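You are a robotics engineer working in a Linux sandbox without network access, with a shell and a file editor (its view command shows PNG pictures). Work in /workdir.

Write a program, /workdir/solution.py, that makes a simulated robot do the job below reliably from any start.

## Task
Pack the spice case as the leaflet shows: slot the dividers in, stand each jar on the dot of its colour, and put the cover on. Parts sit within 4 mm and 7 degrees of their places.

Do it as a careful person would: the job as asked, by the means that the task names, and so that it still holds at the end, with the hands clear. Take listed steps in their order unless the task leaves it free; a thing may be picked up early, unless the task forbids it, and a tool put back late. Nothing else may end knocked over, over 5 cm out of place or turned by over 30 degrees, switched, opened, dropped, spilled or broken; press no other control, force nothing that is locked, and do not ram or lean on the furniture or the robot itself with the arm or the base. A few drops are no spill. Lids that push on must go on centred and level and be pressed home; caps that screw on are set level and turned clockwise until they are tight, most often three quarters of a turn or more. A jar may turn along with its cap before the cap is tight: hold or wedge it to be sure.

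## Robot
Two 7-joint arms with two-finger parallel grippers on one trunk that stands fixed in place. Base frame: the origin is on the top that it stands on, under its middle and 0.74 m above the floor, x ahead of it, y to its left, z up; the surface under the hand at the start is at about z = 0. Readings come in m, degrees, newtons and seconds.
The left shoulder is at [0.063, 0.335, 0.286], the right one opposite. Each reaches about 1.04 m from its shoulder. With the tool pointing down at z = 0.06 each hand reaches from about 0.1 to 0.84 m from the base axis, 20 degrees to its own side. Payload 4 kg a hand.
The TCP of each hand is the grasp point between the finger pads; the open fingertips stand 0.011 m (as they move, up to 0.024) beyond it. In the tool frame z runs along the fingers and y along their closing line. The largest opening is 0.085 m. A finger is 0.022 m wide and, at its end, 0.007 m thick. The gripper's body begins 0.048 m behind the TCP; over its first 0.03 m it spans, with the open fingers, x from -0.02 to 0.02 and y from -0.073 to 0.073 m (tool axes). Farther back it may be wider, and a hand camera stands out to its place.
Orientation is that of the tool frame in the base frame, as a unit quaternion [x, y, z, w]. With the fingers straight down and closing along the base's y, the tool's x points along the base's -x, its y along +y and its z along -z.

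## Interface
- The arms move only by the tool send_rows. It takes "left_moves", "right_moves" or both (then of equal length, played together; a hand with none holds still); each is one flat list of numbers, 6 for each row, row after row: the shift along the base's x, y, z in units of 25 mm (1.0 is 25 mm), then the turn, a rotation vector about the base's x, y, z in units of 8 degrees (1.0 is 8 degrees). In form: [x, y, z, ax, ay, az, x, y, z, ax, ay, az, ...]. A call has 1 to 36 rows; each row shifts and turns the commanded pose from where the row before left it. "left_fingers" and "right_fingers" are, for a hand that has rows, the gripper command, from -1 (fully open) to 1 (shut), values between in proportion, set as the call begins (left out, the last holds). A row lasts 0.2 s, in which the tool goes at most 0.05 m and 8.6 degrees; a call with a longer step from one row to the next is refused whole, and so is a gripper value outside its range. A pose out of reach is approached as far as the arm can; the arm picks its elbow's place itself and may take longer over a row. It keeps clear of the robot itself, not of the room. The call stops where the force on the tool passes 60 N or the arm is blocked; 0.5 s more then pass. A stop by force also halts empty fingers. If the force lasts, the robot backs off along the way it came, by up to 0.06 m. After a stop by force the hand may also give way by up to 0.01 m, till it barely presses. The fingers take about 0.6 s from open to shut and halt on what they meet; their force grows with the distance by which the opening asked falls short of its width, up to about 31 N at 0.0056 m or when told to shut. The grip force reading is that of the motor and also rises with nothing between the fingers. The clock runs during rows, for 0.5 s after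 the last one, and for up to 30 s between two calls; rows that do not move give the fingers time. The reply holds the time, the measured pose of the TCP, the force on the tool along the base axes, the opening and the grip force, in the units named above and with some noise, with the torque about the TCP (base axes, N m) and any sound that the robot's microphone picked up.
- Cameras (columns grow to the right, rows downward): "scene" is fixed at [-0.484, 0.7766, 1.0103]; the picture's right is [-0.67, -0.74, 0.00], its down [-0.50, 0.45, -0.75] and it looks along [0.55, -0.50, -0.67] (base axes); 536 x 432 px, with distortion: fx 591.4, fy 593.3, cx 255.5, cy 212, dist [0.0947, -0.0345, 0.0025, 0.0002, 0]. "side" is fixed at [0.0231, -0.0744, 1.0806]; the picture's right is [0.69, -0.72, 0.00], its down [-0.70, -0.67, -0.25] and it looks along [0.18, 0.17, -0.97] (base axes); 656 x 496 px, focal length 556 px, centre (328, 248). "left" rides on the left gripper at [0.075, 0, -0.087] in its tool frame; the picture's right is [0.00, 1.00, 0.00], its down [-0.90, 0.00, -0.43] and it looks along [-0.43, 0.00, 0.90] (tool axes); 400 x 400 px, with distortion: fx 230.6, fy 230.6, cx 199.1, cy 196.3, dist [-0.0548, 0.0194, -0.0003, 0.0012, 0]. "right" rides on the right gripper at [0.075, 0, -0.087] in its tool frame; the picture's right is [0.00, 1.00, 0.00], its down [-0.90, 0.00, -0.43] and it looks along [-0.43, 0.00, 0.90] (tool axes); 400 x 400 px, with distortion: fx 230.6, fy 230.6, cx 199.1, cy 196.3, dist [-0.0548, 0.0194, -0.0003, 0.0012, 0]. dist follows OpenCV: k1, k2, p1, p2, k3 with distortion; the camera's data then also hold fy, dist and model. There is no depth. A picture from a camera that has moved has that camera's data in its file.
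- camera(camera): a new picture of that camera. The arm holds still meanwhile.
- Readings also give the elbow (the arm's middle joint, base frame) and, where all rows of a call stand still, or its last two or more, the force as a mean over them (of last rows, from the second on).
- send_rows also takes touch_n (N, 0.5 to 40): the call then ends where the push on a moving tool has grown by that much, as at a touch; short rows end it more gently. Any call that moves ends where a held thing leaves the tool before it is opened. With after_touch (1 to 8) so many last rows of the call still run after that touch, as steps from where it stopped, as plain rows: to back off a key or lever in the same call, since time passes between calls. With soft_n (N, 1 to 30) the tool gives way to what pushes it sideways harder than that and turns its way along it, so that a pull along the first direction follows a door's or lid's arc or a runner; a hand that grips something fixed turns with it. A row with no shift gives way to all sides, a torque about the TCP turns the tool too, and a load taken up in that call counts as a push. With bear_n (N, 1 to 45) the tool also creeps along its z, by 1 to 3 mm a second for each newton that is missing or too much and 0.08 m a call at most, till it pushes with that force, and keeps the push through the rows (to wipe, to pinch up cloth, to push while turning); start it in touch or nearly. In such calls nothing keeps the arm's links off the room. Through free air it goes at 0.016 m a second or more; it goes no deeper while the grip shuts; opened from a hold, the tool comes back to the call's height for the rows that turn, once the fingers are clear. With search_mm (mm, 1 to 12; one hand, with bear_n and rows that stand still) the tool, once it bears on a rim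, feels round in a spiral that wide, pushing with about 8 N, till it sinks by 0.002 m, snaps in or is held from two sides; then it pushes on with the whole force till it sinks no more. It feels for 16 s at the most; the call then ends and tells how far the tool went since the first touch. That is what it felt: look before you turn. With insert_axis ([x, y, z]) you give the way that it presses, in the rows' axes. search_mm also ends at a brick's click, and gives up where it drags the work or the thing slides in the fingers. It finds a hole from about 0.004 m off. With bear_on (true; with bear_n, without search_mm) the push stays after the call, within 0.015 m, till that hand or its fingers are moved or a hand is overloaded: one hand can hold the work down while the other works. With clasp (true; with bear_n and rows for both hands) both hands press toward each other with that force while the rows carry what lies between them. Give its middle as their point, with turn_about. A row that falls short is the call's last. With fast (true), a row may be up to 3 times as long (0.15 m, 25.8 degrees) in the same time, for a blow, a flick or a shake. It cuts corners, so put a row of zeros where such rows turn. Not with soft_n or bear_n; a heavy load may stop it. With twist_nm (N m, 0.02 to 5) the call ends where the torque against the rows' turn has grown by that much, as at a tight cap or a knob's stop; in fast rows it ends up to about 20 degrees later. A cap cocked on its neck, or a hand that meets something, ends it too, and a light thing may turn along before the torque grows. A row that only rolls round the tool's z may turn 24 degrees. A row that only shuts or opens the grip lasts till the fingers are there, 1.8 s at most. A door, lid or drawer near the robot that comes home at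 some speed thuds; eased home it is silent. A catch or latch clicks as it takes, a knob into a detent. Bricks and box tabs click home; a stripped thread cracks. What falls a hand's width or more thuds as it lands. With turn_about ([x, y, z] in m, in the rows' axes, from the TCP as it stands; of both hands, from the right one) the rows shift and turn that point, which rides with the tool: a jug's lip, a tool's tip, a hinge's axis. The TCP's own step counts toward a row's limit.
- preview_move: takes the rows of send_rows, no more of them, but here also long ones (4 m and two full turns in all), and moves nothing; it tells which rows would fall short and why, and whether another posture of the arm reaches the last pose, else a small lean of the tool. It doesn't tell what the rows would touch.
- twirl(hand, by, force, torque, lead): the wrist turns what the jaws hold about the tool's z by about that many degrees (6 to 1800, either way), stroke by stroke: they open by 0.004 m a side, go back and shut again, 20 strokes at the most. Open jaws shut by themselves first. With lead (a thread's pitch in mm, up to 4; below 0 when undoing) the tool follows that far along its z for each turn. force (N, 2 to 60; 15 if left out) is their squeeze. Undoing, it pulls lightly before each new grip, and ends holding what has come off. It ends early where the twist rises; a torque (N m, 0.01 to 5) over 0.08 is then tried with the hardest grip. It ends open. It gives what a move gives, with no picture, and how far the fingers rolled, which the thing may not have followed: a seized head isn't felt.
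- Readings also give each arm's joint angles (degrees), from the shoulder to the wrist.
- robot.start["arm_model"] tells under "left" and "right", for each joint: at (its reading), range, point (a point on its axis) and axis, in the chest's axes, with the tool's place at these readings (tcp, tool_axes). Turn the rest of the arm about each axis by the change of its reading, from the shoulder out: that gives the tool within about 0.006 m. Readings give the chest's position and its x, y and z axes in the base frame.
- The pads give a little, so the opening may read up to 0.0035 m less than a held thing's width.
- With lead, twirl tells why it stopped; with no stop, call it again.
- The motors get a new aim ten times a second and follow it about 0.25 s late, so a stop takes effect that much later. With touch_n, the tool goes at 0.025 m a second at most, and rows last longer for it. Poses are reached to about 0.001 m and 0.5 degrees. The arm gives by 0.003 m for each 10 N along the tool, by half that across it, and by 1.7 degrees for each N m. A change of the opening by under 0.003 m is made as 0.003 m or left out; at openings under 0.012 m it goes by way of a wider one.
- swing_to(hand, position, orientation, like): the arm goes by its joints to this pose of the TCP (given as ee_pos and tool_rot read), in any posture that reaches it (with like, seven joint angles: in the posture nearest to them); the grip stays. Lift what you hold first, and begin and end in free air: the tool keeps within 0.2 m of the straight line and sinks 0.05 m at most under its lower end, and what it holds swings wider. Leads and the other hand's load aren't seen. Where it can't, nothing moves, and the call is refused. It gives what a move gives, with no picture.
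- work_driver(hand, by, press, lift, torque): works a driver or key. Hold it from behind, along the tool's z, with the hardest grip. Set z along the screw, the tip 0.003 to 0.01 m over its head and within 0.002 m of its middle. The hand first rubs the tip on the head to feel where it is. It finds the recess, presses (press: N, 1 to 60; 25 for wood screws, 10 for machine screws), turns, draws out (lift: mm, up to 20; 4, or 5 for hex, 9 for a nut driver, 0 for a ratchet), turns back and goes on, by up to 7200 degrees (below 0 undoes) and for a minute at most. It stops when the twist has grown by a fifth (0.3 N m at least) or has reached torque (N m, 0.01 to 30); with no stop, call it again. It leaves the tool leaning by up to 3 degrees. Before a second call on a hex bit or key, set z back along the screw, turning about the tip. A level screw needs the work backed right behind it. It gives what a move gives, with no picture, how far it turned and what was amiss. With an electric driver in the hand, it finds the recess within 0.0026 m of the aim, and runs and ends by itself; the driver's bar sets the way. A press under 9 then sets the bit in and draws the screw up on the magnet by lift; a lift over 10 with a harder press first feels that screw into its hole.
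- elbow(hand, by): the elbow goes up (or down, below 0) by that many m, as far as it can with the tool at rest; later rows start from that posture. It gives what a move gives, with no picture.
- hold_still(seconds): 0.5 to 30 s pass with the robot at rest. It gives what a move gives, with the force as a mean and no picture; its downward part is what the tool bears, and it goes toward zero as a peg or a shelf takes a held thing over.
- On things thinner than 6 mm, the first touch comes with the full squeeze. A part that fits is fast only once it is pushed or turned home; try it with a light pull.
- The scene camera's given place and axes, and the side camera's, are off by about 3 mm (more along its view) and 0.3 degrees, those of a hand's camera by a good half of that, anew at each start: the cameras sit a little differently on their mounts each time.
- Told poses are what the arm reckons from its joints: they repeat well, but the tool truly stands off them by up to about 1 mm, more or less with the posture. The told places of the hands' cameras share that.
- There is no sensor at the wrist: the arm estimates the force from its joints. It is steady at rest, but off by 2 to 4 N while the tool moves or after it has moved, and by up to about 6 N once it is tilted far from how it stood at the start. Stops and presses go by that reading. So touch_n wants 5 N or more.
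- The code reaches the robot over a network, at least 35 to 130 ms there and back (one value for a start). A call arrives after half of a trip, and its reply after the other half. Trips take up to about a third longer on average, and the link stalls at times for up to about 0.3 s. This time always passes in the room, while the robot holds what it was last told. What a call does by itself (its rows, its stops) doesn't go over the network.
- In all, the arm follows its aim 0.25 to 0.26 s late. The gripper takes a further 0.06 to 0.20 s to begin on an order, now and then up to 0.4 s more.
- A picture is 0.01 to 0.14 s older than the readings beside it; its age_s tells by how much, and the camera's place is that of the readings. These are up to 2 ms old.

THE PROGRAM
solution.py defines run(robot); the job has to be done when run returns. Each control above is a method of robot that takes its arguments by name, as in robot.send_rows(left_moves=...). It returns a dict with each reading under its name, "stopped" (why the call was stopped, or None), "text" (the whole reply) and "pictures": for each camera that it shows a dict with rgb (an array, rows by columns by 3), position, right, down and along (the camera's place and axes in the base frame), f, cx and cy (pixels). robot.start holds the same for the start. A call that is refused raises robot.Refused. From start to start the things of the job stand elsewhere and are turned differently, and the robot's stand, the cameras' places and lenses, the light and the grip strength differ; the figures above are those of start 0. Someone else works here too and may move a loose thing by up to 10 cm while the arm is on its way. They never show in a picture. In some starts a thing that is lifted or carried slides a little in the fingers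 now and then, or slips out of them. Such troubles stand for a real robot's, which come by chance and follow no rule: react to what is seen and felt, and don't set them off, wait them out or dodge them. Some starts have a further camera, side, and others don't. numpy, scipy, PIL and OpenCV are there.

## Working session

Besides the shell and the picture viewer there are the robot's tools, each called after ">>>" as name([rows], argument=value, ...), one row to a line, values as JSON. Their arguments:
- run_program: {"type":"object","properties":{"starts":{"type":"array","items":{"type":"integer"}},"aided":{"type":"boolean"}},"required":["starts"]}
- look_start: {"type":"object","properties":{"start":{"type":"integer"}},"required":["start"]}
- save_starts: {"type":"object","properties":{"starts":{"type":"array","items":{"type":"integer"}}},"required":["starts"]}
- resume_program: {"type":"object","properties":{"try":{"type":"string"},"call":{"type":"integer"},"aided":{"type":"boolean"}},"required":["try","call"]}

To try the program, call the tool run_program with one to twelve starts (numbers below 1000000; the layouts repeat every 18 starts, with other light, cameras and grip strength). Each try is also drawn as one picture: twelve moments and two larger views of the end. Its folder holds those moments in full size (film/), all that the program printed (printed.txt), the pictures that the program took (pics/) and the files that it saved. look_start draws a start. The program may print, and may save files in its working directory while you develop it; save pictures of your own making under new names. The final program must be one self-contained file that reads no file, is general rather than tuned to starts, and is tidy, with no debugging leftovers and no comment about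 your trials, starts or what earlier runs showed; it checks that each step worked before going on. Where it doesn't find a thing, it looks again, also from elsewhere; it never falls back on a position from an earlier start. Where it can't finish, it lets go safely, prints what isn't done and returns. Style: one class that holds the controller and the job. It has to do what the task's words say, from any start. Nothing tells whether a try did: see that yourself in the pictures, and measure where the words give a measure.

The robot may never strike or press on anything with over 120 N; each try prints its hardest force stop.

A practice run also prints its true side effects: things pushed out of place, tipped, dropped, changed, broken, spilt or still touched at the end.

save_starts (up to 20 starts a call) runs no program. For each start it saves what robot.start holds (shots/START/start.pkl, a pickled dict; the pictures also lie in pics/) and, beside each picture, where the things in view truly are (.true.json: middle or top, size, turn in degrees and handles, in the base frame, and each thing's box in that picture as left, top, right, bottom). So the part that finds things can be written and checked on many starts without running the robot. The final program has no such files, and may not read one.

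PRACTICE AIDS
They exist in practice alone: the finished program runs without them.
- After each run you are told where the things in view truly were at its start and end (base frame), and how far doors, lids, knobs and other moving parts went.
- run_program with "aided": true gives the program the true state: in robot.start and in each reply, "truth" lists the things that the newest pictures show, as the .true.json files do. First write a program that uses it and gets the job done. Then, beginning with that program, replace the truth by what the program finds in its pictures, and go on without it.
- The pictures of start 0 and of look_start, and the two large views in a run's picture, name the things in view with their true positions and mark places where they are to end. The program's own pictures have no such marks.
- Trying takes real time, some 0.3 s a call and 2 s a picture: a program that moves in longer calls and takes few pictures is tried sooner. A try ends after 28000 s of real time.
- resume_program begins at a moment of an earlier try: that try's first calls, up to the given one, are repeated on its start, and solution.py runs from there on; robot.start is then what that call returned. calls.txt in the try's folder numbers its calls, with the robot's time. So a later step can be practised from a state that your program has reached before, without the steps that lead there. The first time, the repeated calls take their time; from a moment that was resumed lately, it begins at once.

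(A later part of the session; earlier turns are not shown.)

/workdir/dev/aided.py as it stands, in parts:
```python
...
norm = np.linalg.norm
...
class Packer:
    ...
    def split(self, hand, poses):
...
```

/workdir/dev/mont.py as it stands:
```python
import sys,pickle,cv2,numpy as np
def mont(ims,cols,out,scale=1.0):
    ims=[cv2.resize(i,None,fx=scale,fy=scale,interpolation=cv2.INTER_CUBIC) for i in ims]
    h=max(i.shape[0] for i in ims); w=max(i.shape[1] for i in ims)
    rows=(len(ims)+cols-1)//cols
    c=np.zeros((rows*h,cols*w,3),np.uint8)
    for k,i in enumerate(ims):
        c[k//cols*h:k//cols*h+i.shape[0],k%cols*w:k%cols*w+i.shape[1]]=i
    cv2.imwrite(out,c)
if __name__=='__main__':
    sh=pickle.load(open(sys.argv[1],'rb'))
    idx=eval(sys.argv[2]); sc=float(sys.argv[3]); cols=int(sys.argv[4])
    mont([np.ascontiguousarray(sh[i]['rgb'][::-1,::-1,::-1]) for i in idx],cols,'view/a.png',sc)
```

>>> run_program(starts=[19,20,22,24,27,28], aided=true)

```text
start 19: the program ran to its end; ended at 346 s after 215 calls; force stops 0; side effects: none; picture: runs/007_start19/film.png
truly, at the start (base frame, m): spice case middle [0.347, -0.073, 0.025], turned -119.0 degrees; long divider middle [0.306, 0.225, 0.031], turned -91.0 degrees; cross divider middle [0.238, 0.294, 0.031], turned -91.0 degrees; cross divider middle [0.235, 0.158, 0.031], turned -91.0 degrees; turmeric jar middle [0.139, -0.151, 0.035], turned 105.0 degrees; paprika jar middle [0.27, -0.314, 0.044], turned 51.0 degrees; mint jar middle [0.374, -0.571, 0.035], turned 136.0 degrees; salt jar middle [0.161, -0.518, 0.035], turned -169.0 degrees; pepper jar middle [0.345, -0.467, 0.044], turned -12.0 degrees; sumac jar middle [0.154, -0.448, 0.025], turned 96.0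 degrees; spice case cover middle [0.454, 0.233, 0.047], turned -175.0 degrees; spice case leaflet middle [0.605, -0.08, 0.133], turned -90.0 degrees; jar board middle [0.345, -0.37, 0.005], turned -90.0 degrees; divider board middle [0.341, 0.224, 0.013], turned -91.0 degrees
truly, at the end (base frame, m): spice case middle [0.35, -0.073, 0.025], turned -119.0 degrees; long divider middle [0.35, -0.072, 0.026], turned -119.0 degrees; cross divider middle [0.364, -0.047, 0.026], turned 152.0 degrees; cross divider middle [0.336, -0.096, 0.026], turned -29.0 degrees; turmeric jar middle [0.402, -0.036, 0.039], turned 91.0 degrees; paprika jar middle [0.375, -0.086, 0.039], turned 91.0 degrees; mint jar middle [0.347, -0.137, 0.039], turned -149.0 degrees; salt jar middle [0.351, -0.01, 0.039], turned -60.0 degrees; pepper jar middle [0.438, -0.469, 0.044], turned -20.0 degrees; sumac jar middle [0.154, -0.448, 0.025], turned 96.0 degrees; spice case cover middle [0.351, -0.073, 0.065], turned 61.0 degrees; spice case leaflet middle [0.605, -0.08, 0.133], turned -90.0 degrees; jar board middle [0.345, -0.37, 0.005], turned -90.0 degrees; divider board middle [0.34, 0.224, 0.013], turned -91.0 degrees; tier board middle [0.565, -0.175, -0.193], turned -90.0 degrees; red tier middle [0.638, -0.102, -0.165], turned 45.0 degrees
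grip [ 70.6 -61.   40.1] tilt 0 yaw -20.0 w 0.0 t 270.1
   in hand hover [-97.3 329.2 114.9] tilt 0 yaw -20.0 w 0.0 t 275.3
   MOVED pepper [ 0.324 -0.059  0.084] [ 0.438 -0.469  0.009] -20.0 0 clock 275.3
   near err (array([-0.6,  0.8,  0.7]), array([0.31, 0.07, 0.21])) [17.1, 17.7, -22.9, 126.4, 11.1, 37.5, -8.5]
   in hand near [-100.7  330.1   84.6] tilt 0 yaw -20.0 w 0.0 t 277.7
   case now [([0.349, -0.073, 0.025], -119.0)]
   put err (array([-0.2,  0.6, -1.7]), array([ 0.01,  0.57, -0.27])) [0.9, 0.7, 1.7]
   in hand put [-97.6 330.4  32.7] tilt 0 yaw -20.0 w 0.0 t 281.9
   MOVED pepper [ 0.324 -0.059  0.004] [ 0.438 -0.469  0.009] -20.0 0 clock 286.3
   result [-303.2 -298.3    5. ] 0
salt right cost 0.70 gaps 0.043 0.009 lean [12. -1.  0.] roll -26.0 -28.0 t 286.3
   pick err (array([-0.6,  0.2,  0.2]), array([-0.15, -0.23,  0.06])) [-49.9, 23.6, 25.5, 137.7, -25.1, 34.8, 3.0]
   in hand grip [ 5.7  0.5 41.8] tilt 0 yaw -169.0 w 0.0356 t 296.8
   in hand hover [ 5.9  0.3 41.3] tilt 0 yaw -60.0 w 0.0356 t 303.0
   near err (array([ 1.3,  0.3, -0.1]), array([-0.04, -0.33,  0.33])) [28.5, 38.1, -24.0, 92.1, 9.4, 62.6, -37.9]
   in hand near [ 6.3 -0.4 41.6] tilt 0 yaw -59.0 w 0.0356 t 305.2
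   case now [([0.349, -0.073, 0.025], -119.0)]
   put err (array([-1.2, -0.4,  0.1]), array([ 0.03,  0.37, -0.27])) [-1.6, 0.7, 3.7]
   in hand put [ 6.3 -0.  41.8] tilt 1 yaw -60.0 w 0.0356 t 309.2
   result [-0.3 -1.8 -0. ] 0
cover left cost 1.07 gaps 0.067 0.008 lean [-0.  0.  0.] roll 19.0 -64.0 t 317.3
   pick err (array([ 0.1,  0.8, -0.2]), array([-0.1 , -0.23,  0.04])) [9.3, 30.7, -5.7, 112.1, 4.8, 37.3, -23.1]
   in hand grip [-0.2 -0.4 42.5] tilt 0 yaw -175.0 w 0.0059 t 326.7
   in hand hover [-0.8  0.7 42.4] tilt 0 yaw 61.0 w 0.0059 t 333.0
   observer 0.0 0.04954510388047005
   in hand observed [-0.7  0.8 42.6] tilt 0 yaw 61.0 w 0.0059 t 336.5
   near err (array([ 0.3, -0.7,  0.6]), array([-0.1 , -0.02, -0.22])) [32.1, 41.1, -36.7, 89.5, 26.9, 58.5, 43.0]
   in hand near [-0.4 -0.1 42.6] tilt 0 yaw 61.0 w 0.0059 t 338.7
   case now [([0.35, -0.073, 0.025], -119.0)]
   STOP stopped in row 10 (left hand): the force on the tool changed by as much as was asked; the commanded pose now lies on the row's line, as far along as the tool got [0.1, 3.0, 1.7]
   put err (array([0.1, 0.5, 2.6]), array([-0.1 , -0.02, -0.22])) [0.1, 3.0, 1.7]
   in hand put [-1.2  0.1 42.6] tilt 0 yaw 61.0 w 0.0059 t 341.7
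   result [ 0.5 -0.9  1.5] 0
real 397.74456095695496 pics 55

start 20: the program ran to its end; ended at 342 s after 210 calls; force stops 0; side effects: none; picture: runs/007_start20/film.png
truly, at the start (base frame, m): spice case middle [0.354, -0.023, 0.025], turned -32.0 degrees; long divider middle [0.289, 0.28, 0.031], turned -91.0 degrees; cross divider middle [0.221, 0.349, 0.031], turned -91.0 degrees; cross divider middle [0.218, 0.213, 0.031], turned -91.0 degrees; turmeric jar middle [0.269, -0.448, 0.044], turned -103.0 degrees; paprika jar middle [0.357, -0.217, 0.044], turned -63.0 degrees; mint jar middle [0.175, -0.21, 0.04], turned -104.0 degrees; salt jar middle [0.433, -0.434, 0.044], turned -38.0 degrees; pepper jar middle [0.21, -0.376, 0.044], turned -168.0 degrees; sumac jar middle [0.455, -0.197, 0.044], turned 81.0 degrees; spice case cover middle [0.411, 0.293, 0.047], turned 11.0 degrees; spice case leaflet middle [0.605, -0.03, 0.133], turned -90.0 degrees; divider board middle [0.324, 0.279, 0.013], turned -91.0 degrees; jar board middle [0.343, -0.321, 0.005], turned -87.0 degrees
truly, at the end (base frame, m): spice case middle [0.353, -0.023, 0.025], turned -32.0 degrees; long divider middle [0.353, -0.023, 0.026], turned -32.0 degrees; cross divider middle [0.329, -0.008, 0.026], turned -122.0 degrees; cross divider middle [0.377, -0.039, 0.026], turned -122.0 degrees; turmeric jar middle [0.321, 0.032, 0.039], turned -17.0 degrees; paprika jar middle [0.369, 0.001, 0.039], turned -32.0 degrees; mint jar middle [0.175, -0.21, 0.04], turned -104.0 degrees; salt jar middle [0.29, -0.017, 0.039], turned 28.0 degrees; pepper jar middle [0.336, -0.047, 0.039], turned -91.0 degrees; sumac jar middle [0.385, -0.077, 0.039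], turned 103.0 degrees; spice case cover middle [0.353, -0.024, 0.065], turned -32.0 degrees; spice case leaflet middle [0.605, -0.03, 0.133], turned -90.0 degrees; jar board middle [0.343, -0.321, 0.005], turned -87.0 degrees; divider board middle [0.324, 0.279, 0.013], turned -91.0 degrees
  0.1]), array([0.15, 0.06, 0.1 ])) [-39.9, 30.8, -46.2, 137.9, 33.6, 46.5, -22.8]
   in hand grip [ 9.   0.  41.8] tilt 0 yaw -168.0 w 0.0355 t 266.1
   in hand hover [ 8.9 -1.1 42.2] tilt 0 yaw -92.0 w 0.0355 t 271.2
   near err (array([ 0.7, -0.7,  0.7]), array([-0.03,  0.24,  0.15])) [21.7, 49.8, -57.4, 93.8, 44.7, 82.7, -3.6]
   in hand near [ 8.8 -0.3 41.6] tilt 0 yaw -91.0 w 0.0355 t 273.4
   case now [([0.353, -0.023, 0.025], -32.0)]
   put err (array([-0.3, -0.6,  0.1]), array([0.05, 0.15, 0.17])) [0.1, 0.8, 3.6]
   in hand put [ 9.7 -0.4 41.7] tilt 0 yaw -92.0 w 0.0355 t 277.6
   result [-0.1 -1.9  0. ] 0
salt right cost 0.79 gaps 0.065 0.008 lean [-0.  0.  0.] roll 37.0 34.0 t 282.4
   pick err (array([ 0.6, -0.2, -0.4]), array([0.34, 0.07, 0.01])) [-48.3, 39.8, -47.7, 114.1, 41.6, 45.0, -2.2]
   in hand grip [-1.  -1.  39.4] tilt 0 yaw -38.0 w 0.0355 t 293.3
   in hand hover [-1.  -0.9 39.1] tilt 1 yaw 28.0 w 0.0355 t 298.9
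   near err (array([0.1, 0.2, 0.2]), array([ 0.02, -0.23,  0.2 ])) [13.8, 40.0, -61.3, 111.1, 43.5, 56.1, -8.1]
   in hand near [-1.2 -0.4 39.6] tilt 0 yaw 28.0 w 0.0355 t 301.1
   case now [([0.353, -0.023, 0.025], -32.0)]
   put err (array([0.9, 0.5, 0.2]), array([-0.13,  0.26, -0.28])) [-1.2, 1.6, -1.3]
   in hand put [-0.5 -0.9 39.6] tilt 0 yaw 27.0 w 0.0355 t 305.3
   result [ 0.4 -0.2 -0. ] 0
cover left cost 0.74 gaps 0.067 0.008 lean [-0.  0.  0.] roll 18.0 19.0 t 315.8
   pick err (array([0.1, 0.3, 0. ]), array([-0.11, -0.01,  0.25])) [9.1, 25.8, 4.5, 121.9, -3.8, 32.4, -13.0]
   in hand grip [-0.1  0.6 42.6] tilt 0 yaw 11.0 w 0.0061 t 324.0
   in hand hover [-0.3  0.8 50.3] tilt 0 yaw -32.0 w 0.0061 t 328.7
   MOVED cover [ 0.353 -0.023  0.081] [ 0.351 -0.024  0.073] -32.0 0 clock 328.7
   observer 0.03354283959441831 0.0684771162907889
   in hand observed [ 0.5  0.5 50. ] tilt 0 yaw -32.0 w 0.0061 t 332.2
   near err (array([ 0.2,  0. , -0.1]), array([-0.13, -0.01, -0.05])) [42.9, 31.8, -10.5, 98.6, 7.0, 50.2, -24.6]
   in hand near [-0.5  1.  50. ] tilt 0 yaw -32.0 w 0.0061 t 334.3
   case now [([0.353, -0.023, 0.025], -32.0)]
   STOP stopped in row 9 (left hand): the force on the tool changed by as much as was asked; the commanded pose now lies on the row's line, as far along as the tool got [1.0, 2.0, 1.7]
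   put err (array([0. , 0.2, 9.9]), array([-0.13, -0.01, -0.16])) [1.0, 2.0, 1.7]
   in hand put [-0.7  0.2 50. ] tilt 0 yaw -32.0 w 0.0061 t 336.7
   result [ 0.5 -0.8  1.5] 0
real 393.15376114845276 pics 53

start 22: the program ran to its end; ended at 332 s after 215 calls; force stops 0; side effects: none; picture: runs/007_start22/film.png
truly, at the start (base frame, m): spice case middle [0.36, -0.1, 0.025], turned -95.0 degrees; long divider middle [0.308, 0.217, 0.031], turned -87.0 degrees; cross divider middle [0.235, 0.282, 0.031], turned -87.0 degrees; cross divider middle [0.241, 0.146, 0.031], turned -87.0 degrees; turmeric jar middle [0.298, -0.483, 0.044], turned 24.0 degrees; paprika jar middle [0.196, -0.401, 0.044], turned -11.0 degrees; mint jar middle [0.438, -0.564, 0.039], turned -135.0 degrees; salt jar middle [0.118, -0.176, 0.035], turned 131.0 degrees; pepper jar middle [0.342, -0.304, 0.044], turned 176.0 degrees; sumac jar middle [0.583, -0.376, 0.035], turned 48.0 degrees; spice case cover middle [0.487, 0.263, 0.046], turned 4.0 degrees; spice case leaflet middle [0.605, -0.08, 0.133], turned -90.0 degrees; jar board middle [0.332, -0.389, 0.005], turned -97.0 degrees
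truly, at the end (base frame, m): spice case middle [0.359, -0.1, 0.025], turned -95.0 degrees; long divider middle [0.359, -0.101, 0.026], turned -95.0 degrees; cross divider middle [0.361, -0.072, 0.026], turned 175.0 degrees; cross divider middle [0.356, -0.129, 0.026], turned 175.0 degrees; turmeric jar middle [0.392, -0.046, 0.039], turned 100.0 degrees; paprika jar middle [0.387, -0.103, 0.039], turned 55.0 degrees; mint jar middle [0.438, -0.564, 0.039], turned -135.0 degrees; salt jar middle [0.336, -0.04, 0.039], turned 115.0 degrees; pepper jar middle [0.331, -0.097, 0.039], turned -140.0 degrees; spice case cover middle [0.359, -0.101, 0.065], turned -95.0 degrees; spice case leaflet middle [0.605, -0.08, 0.133], turned -90.0 degrees; jar board middle [0.332, -0.389, 0.005], turned -97.0 degrees; divider board middle [0.343, 0.219, 0.013], turned -87.0 degrees; tier board middle [0.565, -0.175, -0.193], turned -90.0 degrees; red tier middle [0.638, -0.102, -0.165], turned 45.0 degrees; tiffin lid middle [0.638, -0.248, -0.176], turned -90.0 degrees
010 lean [ 0.  0. -0.] roll -25.0 -17.0 t 254.4
   pick err (array([-0.4,  0.2,  0.5]), array([-0.34,  0.06,  0.24])) [-17.0, 24.1, -28.6, 133.3, 25.5, 27.8, -51.3]
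   in hand grip [ 0.1 -0.4 40.3] tilt 0 yaw 176.0 w 0.0356 t 262.2
   in hand hover [ 0.4 -0.1 40.5] tilt 0 yaw -140.0 w 0.0356 t 266.2
   near err (array([-0. , -0.9,  0.8]), array([-0.21,  0.05, -0.06])) [7.1, 28.6, -45.9, 117.5, 29.6, 45.6, -45.6]
   in hand near [ 0.3  0.2 40.1] tilt 0 yaw -140.0 w 0.0356 t 268.2
   case now [([0.359, -0.1, 0.025], -95.0)]
   put err (array([ 0.2, -0.2, -0.1]), array([ 0.04, -0.01,  0.05])) [-1.3, -0.3, 3.4]
   in hand put [ 0.1 -0.  40.2] tilt 0 yaw -140.0 w 0.0356 t 272.4
   result [ 0.   0.6 -0. ] 0
salt right cost 0.98 gaps 0.057 0.009 lean [-13.  15.   0.] roll -18.0 -17.0 t 276.7
   pick err (array([-0.8, -0.1,  0.5]), array([ 0.18,  0.1 , -0.05])) [22.4, 33.8, -47.6, 137.3, 23.9, 39.6, -48.9]
   in hand grip [10.2  0.6 42. ] tilt 0 yaw 131.0 w 0.0356 t 284.8
   in hand hover [10.2  0.5 41.4] tilt 0 yaw 115.0 w 0.0356 t 289.0
   near err (array([ 0.5, -0.2,  0.6]), array([-0.16,  0.03,  0.03])) [16.0, 46.3, -44.6, 89.4, 21.3, 74.2, -39.8]
   in hand near [10.1  0.5 41.7] tilt 0 yaw 115.0 w 0.0356 t 291.2
   case now [([0.359, -0.1, 0.025], -95.0)]
   put err (array([ 0.3, -0.3, -0.1]), array([ 0.31, -0.  , -0.07])) [-1.7, 1.5, 2.6]
   in hand put [10.2  0.8 41.9] tilt 0 yaw 115.0 w 0.0356 t 295.4
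   result [-0.4 -0.3 -0. ] 0
cover left cost 1.05 gaps 0.055 0.008 lean [-0.  0.  0.] roll 14.0 -39.0 t 304.4
   pick err (array([ 0.2, -0.5, -0.3]), array([-0.11, -0.23,  0.01])) [6.5, 33.1, -3.4, 107.1, 2.8, 39.7, -15.5]
   in hand grip [ 0.4  0.9 43.3] tilt 5 yaw 4.0 w 0.006 t 313.2
   in hand hover [ 0.6  0.9 43.2] tilt 5 yaw -95.0 w 0.006 t 318.6
   observer 0.0 0.04276537195369751
   in hand observed [ 0.6  0.8 42.7] tilt 6 yaw -95.0 w 0.006 t 321.8
   near err (array([0.1, 0.4, 0.3]), array([-0.08,  0.05,  0.04])) [38.5, 41.6, -28.5, 84.5, 21.6, 59.1, 23.0]
   in hand near [ 0.9  0.7 43.1] tilt 5 yaw -95.0 w 0.006 t 323.8
   case now [([0.359, -0.1, 0.025], -95.0)]
   STOP stopped in row 10 (left hand): the force on the tool changed by as much as was asked; the commanded pose now lies on the row's line, as far along as the tool got [-0.1, 0.4, -0.2]
   put err (array([1. , 1.2, 3.3]), array([-0.32,  0.14,  0.2 ])) [-0.1, 0.4, -0.2]
   in hand put [ 2.5  0.4 43.1] tilt 2 yaw -95.0 w 0.006 t 326.7
   result [1.  0.1 1.5] 0
real 404.4845697879791 pics 55

start 24: the program ran to its end; ended at 293 s after 177 calls; force stops 1, the hardest at 60 N; side effects: none; picture: runs/007_start24/film.png
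truly, at the start (base frame, m): spice case middle [0.378, 0.054, 0.025], turned -153.0 degrees; long divider middle [0.312, 0.305, 0.031], turned -88.0 degrees; cross divider middle [0.24, 0.37, 0.031], turned -88.0 degrees; cross divider middle [0.245, 0.234, 0.031], turned -88.0 degrees; turmeric jar middle [0.324, -0.408, 0.04], turned -75.0 degrees; paprika jar middle [0.386, -0.09, 0.039], turned -153.0 degrees; mint jar middle [0.274, -0.066, 0.025], turned 10.0 degrees; salt jar middle [0.437, -0.22, 0.044], turned -80.0 degrees; pepper jar middle [0.497, -0.292, 0.039], turned -47.0 degrees; sumac jar middle [0.199, -0.059, 0.035], turned -17.0 degrees; spice case cover middle [0.496, 0.359, 0.046], turned 154.0 degrees; spice case leaflet middle [0.605, 0.02, 0.133], turned -90.0 degrees; divider board middle [0.347, 0.306, 0.013], turned -88.0 degrees; jar board middle [0.33, -0.254, 0.005], turned -86.0 degrees
truly, at the end (base frame, m): spice case middle [0.378, 0.053, 0.025], turned -153.0 degrees; long divider middle [0.378, 0.054, 0.026], turned -153.0 degrees; cross divider middle [0.403, 0.066, 0.026], turned -63.0 degrees; cross divider middle [0.352, 0.041, 0.026], turned -63.0 degrees; turmeric jar middle [0.324, -0.408, 0.04], turned -75.0 degrees; paprika jar middle [0.386, -0.09, 0.039], turned -153.0 degrees; mint jar middle [0.274, -0.066, 0.025], turned 10.0 degrees; salt jar middle [0.417, 0.104, 0.039], turned -48.0 degrees; pepper jar middle [0.497, -0.292, 0.039], turned -47.0 degrees; sumac jar middle [0.314, 0.053, 0.039], turned -17.0 degrees; spice case cover middle [0.38, 0.049, 0.063], turned 27.0 degrees; spice case leaflet middle [0.608, 0.009, 0.133], turned -90.0 degrees; jar board middle [0.33, -0.254, 0.005], turned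 -86.0 degrees; divider board middle [0.347, 0.306, 0.013], turned -88.0 degrees
 -17.0 w 0.0355 t 215.1
   in hand hover [ 0.2 -0.4 40.6] tilt 0 yaw -18.0 w 0.0355 t 218.9
   near err (array([0.2, 0.1, 0.4]), array([-0.02, -0.11,  0.06])) [41.2, 34.0, -22.9, 98.4, 16.5, 50.8, -89.2]
   in hand near [ 0.2 -0.  41. ] tilt 0 yaw -18.0 w 0.0355 t 221.1
   case now [([0.378, 0.053, 0.025], -153.0)]
   put err (array([0.4, 0.1, 0. ]), array([-0.3 ,  0.28,  0.06])) [-1.5, -1.6, 2.6]
   in hand put [-0.7  0.1 40.6] tilt 0 yaw -18.0 w 0.0355 t 225.3
   result [-0.4  0.4 -0. ] 0
skip pepper
salt right cost 0.80 gaps 0.051 0.008 lean [ 0.  0. -0.] roll -97.0 -99.0 t 236.4
   pick err (array([ 0.4, -0.3, -0.1]), array([-0.13, -0.34,  0.39])) [13.3, 30.2, -4.0, 114.6, 3.9, 35.0, -99.6]
   in hand grip [-0.   0.3 40.1] tilt 0 yaw -80.0 w 0.0355 t 243.6
   in hand hover [ 1.5 -0.2 40.4] tilt 4 yaw -48.0 w 0.0355 t 248.2
   near err (array([-0.4,  0.3,  1. ]), array([-0.26,  0.14,  0.22])) [42.8, 44.2, -14.1, 75.7, 10.9, 61.5, -105.7]
   in hand near [ 2.1 -0.  41.1] tilt 4 yaw -48.0 w 0.0355 t 250.3
   case now [([0.378, 0.053, 0.025], -153.0)]
   STOP stopped in row 18 (right hand): the force on the tool changed by as much as was asked; the commanded pose now lies on the row's line, as far along as the tool got [0.8, -0.8, 0.7]
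   put err (array([-0. ,  0.2,  1.9]), array([ 0.21, -0.19, -0.29])) [0.8, -0.8, 0.7]
   in hand put [ 1.9  0.6 41. ] tilt 4 yaw -48.0 w 0.0355 t 254.6
   result [ 1.   0.7 -0. ] 0
cover left cost 1.21 gaps 0.053 0.033 lean [ 0.  0. -0.] roll -29.0 -112.0 t 263.5
   pick err (array([-0.4,  0.6, -0.3]), array([ 0.15, -0.39, -0.35])) [-42.9, 54.7, -67.6, 104.9, 58.1, 63.2, -20.7]
   in hand grip [ 0.4  0.2 41.8] tilt 4 yaw 154.0 w 0.0059 t 273.1
   in hand hover [ 0.5 -0.2 42.3] tilt 4 yaw 27.0 w 0.0059 t 279.2
   observer 0.0 0.05244044520727073
   in hand observed [ 0.5 -0.3 42.1] tilt 4 yaw 27.0 w 0.0059 t 283.2
   near err (array([ 0.5, -0. , -0.9]), array([-0.03,  0.4 ,  0.06])) [-3.1, 64.6, -89.3, 103.7, 64.5, 83.4, 54.5]
   in hand near [ 0.6  0.4 41.4] tilt 3 yaw 27.0 w 0.0059 t 285.2
   case now [([0.378, 0.053, 0.025], -153.0)]
   STOP stopped in row 10 (left hand): the force on the tool changed by as much as was asked; the commanded pose now lies on the row's line, as far along as the tool got [0.3, 0.0, 2.5]
   put err (array([-0.4, -0.2,  4.5]), array([-0.36,  0.32,  0.06])) [0.3, 0.0, 2.5]
   in hand put [ 1.  -0.1 41.8] tilt 3 yaw 27.0 w 0.0059 t 288.1
   result [-0.  -4.5 -0.5] 9
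real 330.1936984062195 pics 49

start 27: the program ran to its end; ended at 334 s after 201 calls; force stops 0; side effects: none; picture: runs/007_start27/film.png
truly, at the start (base frame, m): spice case middle [0.336, -0.085, 0.025], turned 27.0 degrees; long divider middle [0.31, 0.21, 0.031], turned -90.0 degrees; cross divider middle [0.24, 0.278, 0.031], turned -90.0 degrees; cross divider middle [0.24, 0.142, 0.031], turned -90.0 degrees; turmeric jar middle [0.217, -0.576, 0.035], turned -23.0 degrees; paprika jar middle [0.43, -0.32, 0.044], turned -24.0 degrees; mint jar middle [0.351, -0.27, 0.044], turned 123.0 degrees; salt jar middle [0.48, -0.524, 0.04], turned -20.0 degrees; pepper jar middle [0.039, -0.177, 0.035], turned 162.0 degrees; sumac jar middle [0.154, -0.475, 0.025], turned 84.0 degrees; spice case cover middle [0.428, 0.278, 0.047], turned -175.0 degrees; spice case leaflet middle [0.604, -0.056, 0.133], turned -89.0 degrees; jar board middle [0.345, -0.37, 0.005], turned -90.0 degrees; divider board middle [0.345, 0.21, 0.013], turned -90.0 degrees
truly, at the end (base frame, m): spice case middle [0.336, -0.085, 0.025], turned 27.0 degrees; long divider middle [0.336, -0.085, 0.026], turned -153.0 degrees; cross divider middle [0.31, -0.098, 0.026], turned -63.0 degrees; cross divider middle [0.361, -0.073, 0.026], turned -63.0 degrees; turmeric jar middle [0.273, -0.085, 0.039], turned 87.0 degrees; paprika jar middle [0.323, -0.06, 0.039], turned 12.0 degrees; mint jar middle [0.375, -0.033, 0.039], turned 162.0 degrees; salt jar middle [0.48, -0.524, 0.04], turned -20.0 degrees; pepper jar middle [0.35, -0.111, 0.039], turned 102.0 degrees; sumac jar middle [0.154, -0.475, 0.025], turned 84.0 degrees; spice case cover middle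 [0.336, -0.085, 0.065], turned -153.0 degrees; spice case leaflet middle [0.604, -0.056, 0.133], turned -89.0 degrees; jar board middle [0.345, -0.37, 0.005], turned -90.0 degrees; divider board middle [0.345, 0.21, 0.013], turned -90.0 degrees
l 108.0 113.0 t 225.3
   pick err (array([ 0.2, -0.4,  1. ]), array([ 0.05, -0.1 , -0.05])) [-59.6, 23.2, -2.2, 133.0, 1.9, 23.8, 107.7]
   in hand grip [ 0.1 -0.2 40.8] tilt 0 yaw -23.0 w 0.0356 t 235.4
   in hand hover [ 0.4 -0.4 40.5] tilt 0 yaw 87.0 w 0.0356 t 241.4
   near err (array([ 0.4, -0.2, -0.5]), array([-0.23,  0.41, -0.25])) [12.0, 26.2, -48.2, 122.2, 28.1, 43.6, 83.3]
   in hand near [ 0.8  0.5 40.3] tilt 1 yaw 87.0 w 0.0356 t 243.6
   case now [([0.336, -0.085, 0.025], 27.0)]
   STOP stopped in row 17 (right hand): the force on the tool changed by as much as was asked; the commanded pose now lies on the row's line, as far along as the tool got [0.3, 1.0, 0.3]
   put err (array([ 0.7,  0.2, -0.1]), array([ 0.07,  0.13, -0.25])) [0.3, 1.0, 0.3]
   in hand put [ 0.1  0.1 40.7] tilt 0 yaw 87.0 w 0.0356 t 248.0
   result [ 0.5 -0.7 -0. ] 0
skip sumac
pepper right cost 0.98 gaps 0.030 0.008 lean [-19.   6.   0.] roll -14.0 -19.0 t 265.6
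   pick err (array([0.1, 0.2, 0.2]), array([-0.01,  0.22,  0.03])) [-55.8, -34.8, -122.3, 138.5, -36.4, 50.0, 36.4]
   in hand grip [ 9.3  0.  42. ] tilt 0 yaw 162.0 w 0.0356 t 277.1
   in hand hover [ 9.2 -0.5 42.2] tilt 0 yaw 102.0 w 0.0356 t 282.6
   near err (array([-0. ,  0.3,  0.8]), array([0.35, 0.19, 0.11])) [-114.3, -49.5, -115.3, 97.3, -40.7, 84.7, 23.2]
   in hand near [ 9.5  0.2 41.8] tilt 0 yaw 102.0 w 0.0356 t 285.0
   case now [([0.336, -0.085, 0.025], 27.0)]
   put err (array([ 0.4, -0.4, -0.1]), array([-0.19,  0.  , -0.38])) [-0.9, 1.3, 1.1]
   in hand put [ 9.9  0.3 41.7] tilt 0 yaw 102.0 w 0.0356 t 289.2
   result [-0.8 -0.9 -0. ] 0
skip salt
cover left cost 0.98 gaps 0.035 0.008 lean [-0.  0.  0.] roll 14.0 84.0 t 305.2
   pick err (array([1.1, 0.5, 0.3]), array([-0.23, -0.01, -0.19])) [-8.0, 29.7, -21.3, 117.4, 17.6, 35.9, -29.9]
   in hand grip [-1.   0.4 42.6] tilt 0 yaw -175.0 w 0.006 t 314.1
   in hand hover [-1.3  0.2 42.8] tilt 0 yaw -153.0 w 0.006 t 319.1
   observer 0.0 0.05297530679399577
   in hand observed [-1.2 -0.5 43.3] tilt 0 yaw -153.0 w 0.006 t 322.6
   near err (array([0.6, 0.2, 0.5]), array([-0.27, -0.28, -0.31])) [43.3, 37.1, -20.5, 90.6, 15.0, 54.5, -95.7]
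   in hand near [-0.8  0.5 43.6] tilt 1 yaw -153.0 w 0.006 t 324.8
   case now [([0.336, -0.085, 0.025], 27.0)]
   put err (array([-0. , -0.2,  2.2]), array([ 0.12,  0.05, -0.2 ])) [-0.7, 1.1, 3.7]
   in hand put [-0.9  0.3 43.3] tilt 0 yaw -153.0 w 0.006 t 327.4
   result [0.  0.  1.5] 0
real 383.44624757766724 pics 52

start 28: the program ran to its end; ended at 352 s after 224 calls; force stops 0; side effects: none; picture: runs/007_start28/film.png
truly, at the start (base frame, m): spice case middle [0.297, -0.005, 0.025], turned 165.0 degrees; long divider middle [0.308, 0.311, 0.031], turned -94.0 degrees; cross divider middle [0.243, 0.384, 0.031], turned -94.0 degrees; cross divider middle [0.233, 0.248, 0.031], turned -94.0 degrees; turmeric jar middle [0.375, -0.437, 0.035], turned -77.0 degrees; paprika jar middle [0.239, -0.453, 0.035], turned -48.0 degrees; mint jar middle [0.444, 0.091, 0.035], turned -2.0 degrees; salt jar middle [0.124, -0.053, 0.035], turned -47.0 degrees; pepper jar middle [0.091, 0.094, 0.035], turned 156.0 degrees; sumac jar middle [0.258, -0.195, 0.044], turned 151.0 degrees; spice case cover middle [0.411, 0.303, 0.047], turned -94.0 degrees; spice case leaflet middle [0.605, 0.02, 0.133], turned -90.0 degrees; jar board middle [0.329, -0.26, 0.005], turned -90.0 degrees; divider board middle [0.343, 0.308, 0.013], turned -94.0 degrees; teal t-shirt middle [0.364, 0.604, 0.04], its own corners (two of the hem, then the upper outer ends) [[0.424, 0.63, 0.005], [0.373, 0.583, 0.005], [0.257, 0.616, 0.005], [0.339, 0.644, 0.005]], the middle of its top edge [0.348, 0.623, 0.083], 17% lying open; clothes basket middle [0.345, 0.592, 0.045], turned -90.0 degrees
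truly, at the end (base frame, m): spice case middle [0.297, -0.006, 0.025], turned 165.0 degrees; long divider middle [0.297, -0.006, 0.026], turned 165.0 degrees; cross divider middle [0.283, 0.194, 0.031], turned -99.0 degrees; cross divider middle [0.27, 0.002, 0.026], turned -105.0 degrees; turmeric jar middle [0.346, -0.049, 0.039], turned -14.0 degrees; paprika jar middle [0.289, -0.034, 0.039], turned 45.0 degrees; mint jar middle [0.235, -0.019, 0.039], turned -30.0 degrees; salt jar middle [0.359, 0.007, 0.039], turned -60.0 degrees; pepper jar middle [0.305, 0.021, 0.039], turned 180.0 degrees; sumac jar middle [0.249, 0.036, 0.039], turned 179.0 degrees; spice case cover middle [0.296, -0.007, 0.065], turned 165.0 degrees; jar board middle [0.329, -0.26, 0.005], turned -90.0 degrees; spice case leaflet middle [0.605, 0.02, 0.133], turned -90.0 degrees; divider board middle [0.343, 0.308, 0.013], turned -94.0 degrees
array([-0.5,  0.4,  0.4]), array([-0.18, -0.24,  0.16])) [34.3, 32.7, -21.1, 100.3, 15.3, 49.6, -46.9]
   in hand near [-0.2  0.1 40.2] tilt 0 yaw -59.0 w 0.0356 t 313.6
   case now [([0.297, -0.006, 0.025], 165.0)]
   STOP stopped in row 18 (right hand): the force on the tool changed by as much as was asked; the commanded pose now lies on the row's line, as far along as the tool got [-2.1, 0.8, 2.9]
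   put err (array([-0. ,  0.4, -0. ]), array([-0.31, -0.14, -0.42])) [-2.1, 0.8, 2.9]
   in hand put [-0.6 -0.1 39.8] tilt 0 yaw -60.0 w 0.0356 t 318.0
   MOVED cross divider 2 [0.27  0.002 0.004] [0.283 0.194 0.009] -99.0 0 clock 322.2
   MOVED cross divider 2 [0.283 0.194 0.009] [0.27  0.002 0.004] -105.0 0 clock 322.2
   result [-0.4 -0.3 -0. ] 0
cover left cost 0.91 gaps 0.067 0.008 lean [-0.  0.  0.] roll 91.0 40.0 t 326.4
   MOVED cross divider 2 [0.27  0.002 0.004] [0.283 0.194 0.009] -99.0 0 clock 328.7
   MOVED cross divider 2 [0.283 0.194 0.009] [0.27  0.002 0.004] -105.0 0 clock 328.7
   pick err (array([-0.2, -0.4,  0.4]), array([ 0.31, -0.34,  0.19])) [4.9, 25.6, 0.4, 122.0, 0.3, 32.0, -90.9]
   MOVED cross divider 2 [0.27  0.002 0.004] [0.283 0.194 0.009] -99.0 0 clock 332.7
   MOVED cross divider 2 [0.283 0.194 0.009] [0.27  0.002 0.004] -105.0 0 clock 332.7
   in hand grip [ 0.3  0.4 43.4] tilt 0 yaw -94.0 w 0.0061 t 333.9
   in hand hover [ 0.3 -0.2 43.2] tilt 0 yaw 165.0 w 0.0061 t 339.3
   MOVED cross divider 2 [0.27  0.002 0.004] [0.283 0.194 0.009] -99.0 0 clock 339.3
   MOVED cross divider 2 [0.283 0.194 0.009] [0.27  0.002 0.004] -105.0 0 clock 339.3
   observer 0.0 0.046846204467598324
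   in hand observed [ 0.  -0.  43.6] tilt 0 yaw 165.0 w 0.0061 t 342.9
   near err (array([ 0.5,  0.2, -0.2]), array([ 0.13,  0.05, -0.14])) [35.0, 29.1, -27.5, 107.6, 17.8, 47.2, -56.6]
   in hand near [-0.2 -0.2 43.7] tilt 0 yaw 165.0 w 0.0061 t 344.9
   case now [([0.297, -0.006, 0.025], 165.0)]
   STOP stopped in row 10 (left hand): the force on the tool changed by as much as was asked; the commanded pose now lies on the row's line, as far along as the tool got [2.0, -2.3, 1.2]
   put err (array([-0.3,  0.1,  2.3]), array([-0.32,  0.11,  0.1 ])) [2.0, -2.3, 1.2]
   in hand put [-0.2  0.4 43.2] tilt 0 yaw 165.0 w 0.0061 t 347.8
   MOVED cross divider 2 [0.27  0.002 0.004] [0.283 0.194 0.009] -99.0 0 clock 352.3
   MOVED cross divider 2 [0.283 0.194 0.009] [0.27  0.002 0.004] -105.0 0 clock 352.3
   result [0.7 1.2 1.5] 0
real 406.9400722980499 pics 55
```

```bash
cd /workdir; for s in 19 20 22 24 27 28; do echo "== $s"; grep -E "MOVED|STOP|short|NO PLAN|refused|not seen" runs/007_start$s/printed.txt | grep -v "as much as was asked" | cut -c1-220 | head -7; python3 - <<EOF
import re,numpy as np
g=None
for l in open('runs/007_start$s/printed.txt'):
    if ' cost ' in l: name=l.split(' cost')[0]
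    m=re.match(r'\s+in hand (\w+) \[(.*?)\] tilt (\d+) yaw (\S+) w (\S+) t (\S+)',l)
    if m:
        v=np.array(m[2].split(),float)
        if m[1]=='grip': g=(v,int(m[3]))
        elif np.linalg.norm(v-g[0])>2.2 or abs(int(m[3])-g[1])>1: print('  ',name,m[1],np.round(v-g[0],1),'tilt',g[1],m[3],'w',m[5],'t',m[6])
EOF
done
```

```text
== 19
   MOVED pepper [ 0.345 -0.467  0.009] [ 0.438 -0.469  0.009] -20.0 0 clock 268.8
   MOVED pepper [ 0.324 -0.059  0.084] [ 0.438 -0.469  0.009] -20.0 0 clock 275.3
   MOVED pepper [ 0.324 -0.059  0.004] [ 0.438 -0.469  0.009] -20.0 0 clock 286.3
   pepper right hover [-167.9  390.2   74.8] tilt 0 0 w 0.0 t 275.3
   pepper right near [-171.3  391.1   44.5] tilt 0 0 w 0.0 t 277.7
   pepper right put [-168.2  391.4   -7.4] tilt 0 0 w 0.0 t 281.9
== 20
    left hand would fall short: row 32, 33 (row 32: the arm would meet the other arm; short by 0.026 m and 16.0 degrees; another posture of the arm reaches the last pose)
    right hand would fall short: row 10 (row 10: the arm would meet the other arm; short by 0.006 m and 1.0 degrees; another posture of the arm reaches the last pose)
   MOVED cover [ 0.353 -0.023  0.081] [ 0.351 -0.024  0.073] -32.0 0 clock 328.7
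   cross divider 2 left hover [1.4 0.5 3.6] tilt 0 4 w 0.0029 t 158.8
   cross divider 2 left near [1.8 0.6 2.9] tilt 0 4 w 0.0029 t 160.6
   cross divider 2 left put [ 1.1 -0.2  3.4] tilt 0 4 w 0.0029 t 164.1
   cover left hover [-0.2  0.2  7.7] tilt 0 0 w 0.0061 t 328.7
   cover left observed [ 0.6 -0.1  7.4] tilt 0 0 w 0.0061 t 332.2
   cover left near [-0.4  0.4  7.4] tilt 0 0 w 0.0061 t 334.3
   cover left put [-0.6 -0.4  7.4] tilt 0 0 w 0.0061 t 336.7
== 22
   cover left put [ 2.1 -0.5 -0.2] tilt 5 2 w 0.006 t 326.7
== 24
   travel short left (array([-3.5, -2.3,  2.9]), array([-0.55, -1.11, -0.25])) [-89.7, 11.2, -82.4, 105.2, 10.9, 72.7, -55.4]
   salt right hover [ 1.5 -0.5  0.3] tilt 0 4 w 0.0355 t 248.2
   salt right near [ 2.1 -0.3  1. ] tilt 0 4 w 0.0355 t 250.3
   salt right put [1.9 0.3 0.9] tilt 0 4 w 0.0355 t 254.6
== 27
    right hand would fall short: row 13, 14, 15, 16, 17, 18, 19, 20, 21, 22, 23, 24, 25, 26, 27, 28, 29, 30, 31, 32, 33, 34, 35, 36 (row 13: the arm would meet the other arm; short by 0.006 m and 5.0 degr
== 28
   STOP stopped in row 12 (right hand): the held thing left the tool; the commanded pose is now the measured one [-1.0, -0.4, 0.5]
   travel short right (array([-25. , 133. ,  57.3]), array([0.17, 0.16, 3.74])) [43.2, 26.7, -21.3, 103.3, 8.8, 40.5, 11.3]
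   MOVED cross divider 2 [0.234 0.248 0.009] [0.283 0.194 0.009] -99.0 0 clock 117.3
   MOVED cross divider 2 [0.283 0.194 0.009] [0.234 0.248 0.009] -94.0 0 clock 117.3
   MOVED cross divider 2 [0.234 0.248 0.009] [0.283 0.194 0.009] -99.0 0 clock 132.5
   MOVED cross divider 2 [0.283 0.194 0.009] [0.234 0.248 0.009] -94.0 0 clock 132.5
   MOVED cross divider 2 [0.234 0.248 0.009] [0.283 0.194 0.009] -99.0 0 clock 137.0
   paprika right hover [ 0.8 -0.4  3.2] tilt 0 1 w 0.0356 t 204.6
   paprika right near [0.9 0.  3.4] tilt 0 1 w 0.0356 t 206.8
   paprika right put [ 1.2 -0.3  3.5] tilt 0 1 w 0.0356 t 211.1
   sumac right hover [-0.1  0.7  5.8] tilt 1 2 w 0.0356 t 252.5
   sumac right near [ 0.3 -0.1  4.9] tilt 1 2 w 0.0356 t 254.5
   sumac right put [ 0.4 -0.4  5.8] tilt 1 1 w 0.0356 t 258.7
```

```bash
cd /workdir; grep -n -i -E "stop|force" runs/007_start24/calls.txt | head -5; head -12 runs/007_start24/calls.txt; head -5 runs/007_start24/printed.txt | cut -c1-200; for s in 19 20 22 24 27 28; do head -2 runs/007_start$s/printed.txt | tr '\n' ' '; echo; done; grep -B3 -A3 "left the tool" runs/007_start28/printed.txt | cut -c1-200; python3 - <<'EOF'
import pickle,sys
sys.path.insert(0,'dev')
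from mont import mont
import numpy as np,cv2
ims=[]
sh=pickle.load(open('runs/007_start24/shots.pkl','rb'))
print([(p['name'],[t['centre'] for t in p['truth'] if 'leaf' in t['name']]) for p in sh[:3]])
ims+=[p['rgb'] for p in sh if p['name']=='survey']
sh=pickle.load(open('runs/007_start28/shots.pkl','rb'))
ims+=[p['rgb'] for p in sh if p['name'].startswith('lost')]
ims+=[p['rgb'] for p in sh if p['name'].endswith('cover')]
ims+=[p['rgb'] for p in sh if p['name'] in('hover salt','after salt')]
mont([np.ascontiguousarray(i[::-1,::-1,::-1]) for i in ims],5,'view/a.png')
EOF
```

```text
1 1.4 s send_rows
2 2.8 s send_rows
3 13.8 s swing_to
4 25.0 s swing_to
5 26.9 s send_rows
6 27.0 s camera
7 30.0 s send_rows
8 30.1 s camera
9 32.6 s send_rows
10 32.7 s camera
11 35.5 s send_rows
12 35.5 s camera
left [-21.2, 2.1, -4.3, 105.9, 0.0, 72.0, -42.8] 13.8
right [-26.6, 2.4, -9.8, 105.6, 0.3, 72.3, -43.5] 25.0
survey 72.84469151496887 75.1
long divider left cost 0.74 gaps 0.032 0.027 lean [ 6.  0. -0.] roll 106.0 73.0 t 75.1
   pick err (array([0.5, 0.7, 0.2]), array([-0.08,  0.14, -0.04])) [-11.0, 29.1, -31.1, 138.8, 49.9, 26.6, -156.1]
left [-21.0, 2.1, -4.1, 105.8, 0.1, 72.2, -43.0] 15.7 right [-25.7, 2.3, -9.2, 105.7, 0.4, 72.2, -43.8] 22.7 
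left [-17.5, 2.0, -0.6, 105.9, 0.1, 72.2, -43.1] 14.4 right [-2.7, 1.6, 14.7, 106.4, -0.4, 72.0, -42.7] 21.2 
left [-5.3, 1.6, 12.1, 106.4, -0.5, 72.0, -42.3] 15.0 right [-1.1, 1.6, 16.5, 106.3, -0.6, 72.3, -42.1] 20.6 
left [-21.2, 2.1, -4.3, 105.9, 0.0, 72.0, -42.8] 13.8 right [-26.6, 2.4, -9.8, 105.6, 0.3, 72.3, -43.5] 25.0 
left [-12.2, 1.8, 5.1, 106.1, -0.3, 72.1, -42.3] 14.6 right [-23.6, 2.3, -7.0, 105.7, 0.4, 72.3, -43.4] 24.5 
left [-12.1, 1.8, 4.8, 106.1, 0.1, 72.1, -43.4] 10.0 right [-27.1, 2.1, -10.3, 105.8, 0.2, 72.0, -43.2] 21.2 
cross divider 1 right cost 1.98 gaps 0.032 0.011 lean [12. -1.  0.] roll 12.0 31.0 t 102.0
   pick err (array([-0. , -1.3, -0.5]), array([-0.15, -0.07,  0.08])) [67.4, 61.3, -16.8, 55.4, 15.4, 53.4, 3.9]
   in hand grip [21.   0.  30.6] tilt 0 yaw -94.0 w 0.0029 t 113.0
   STOP stopped in row 12 (right hand): the held thing left the tool; the commanded pose is now the measured one [-1.0, -0.4, 0.5]
   travel short right (array([-25. , 133. ,  57.3]), array([0.17, 0.16, 3.74])) [43.2, 26.7, -21.3, 103.3, 8.8, 40.5, 11.3]
   MOVED cross divider 2 [0.234 0.248 0.009] [0.283 0.194 0.009] -99.0 0 clock 117.3
   MOVED cross divider 2 [0.283 0.194 0.009] [0.234 0.248 0.009] -94.0 0 clock 117.3
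[('survey', [[0.605, 0.02, 0.133]]), ('survey', [[0.605, 0.02, 0.133]]), ('survey', [[0.605, 0.02, 0.133]])]
```

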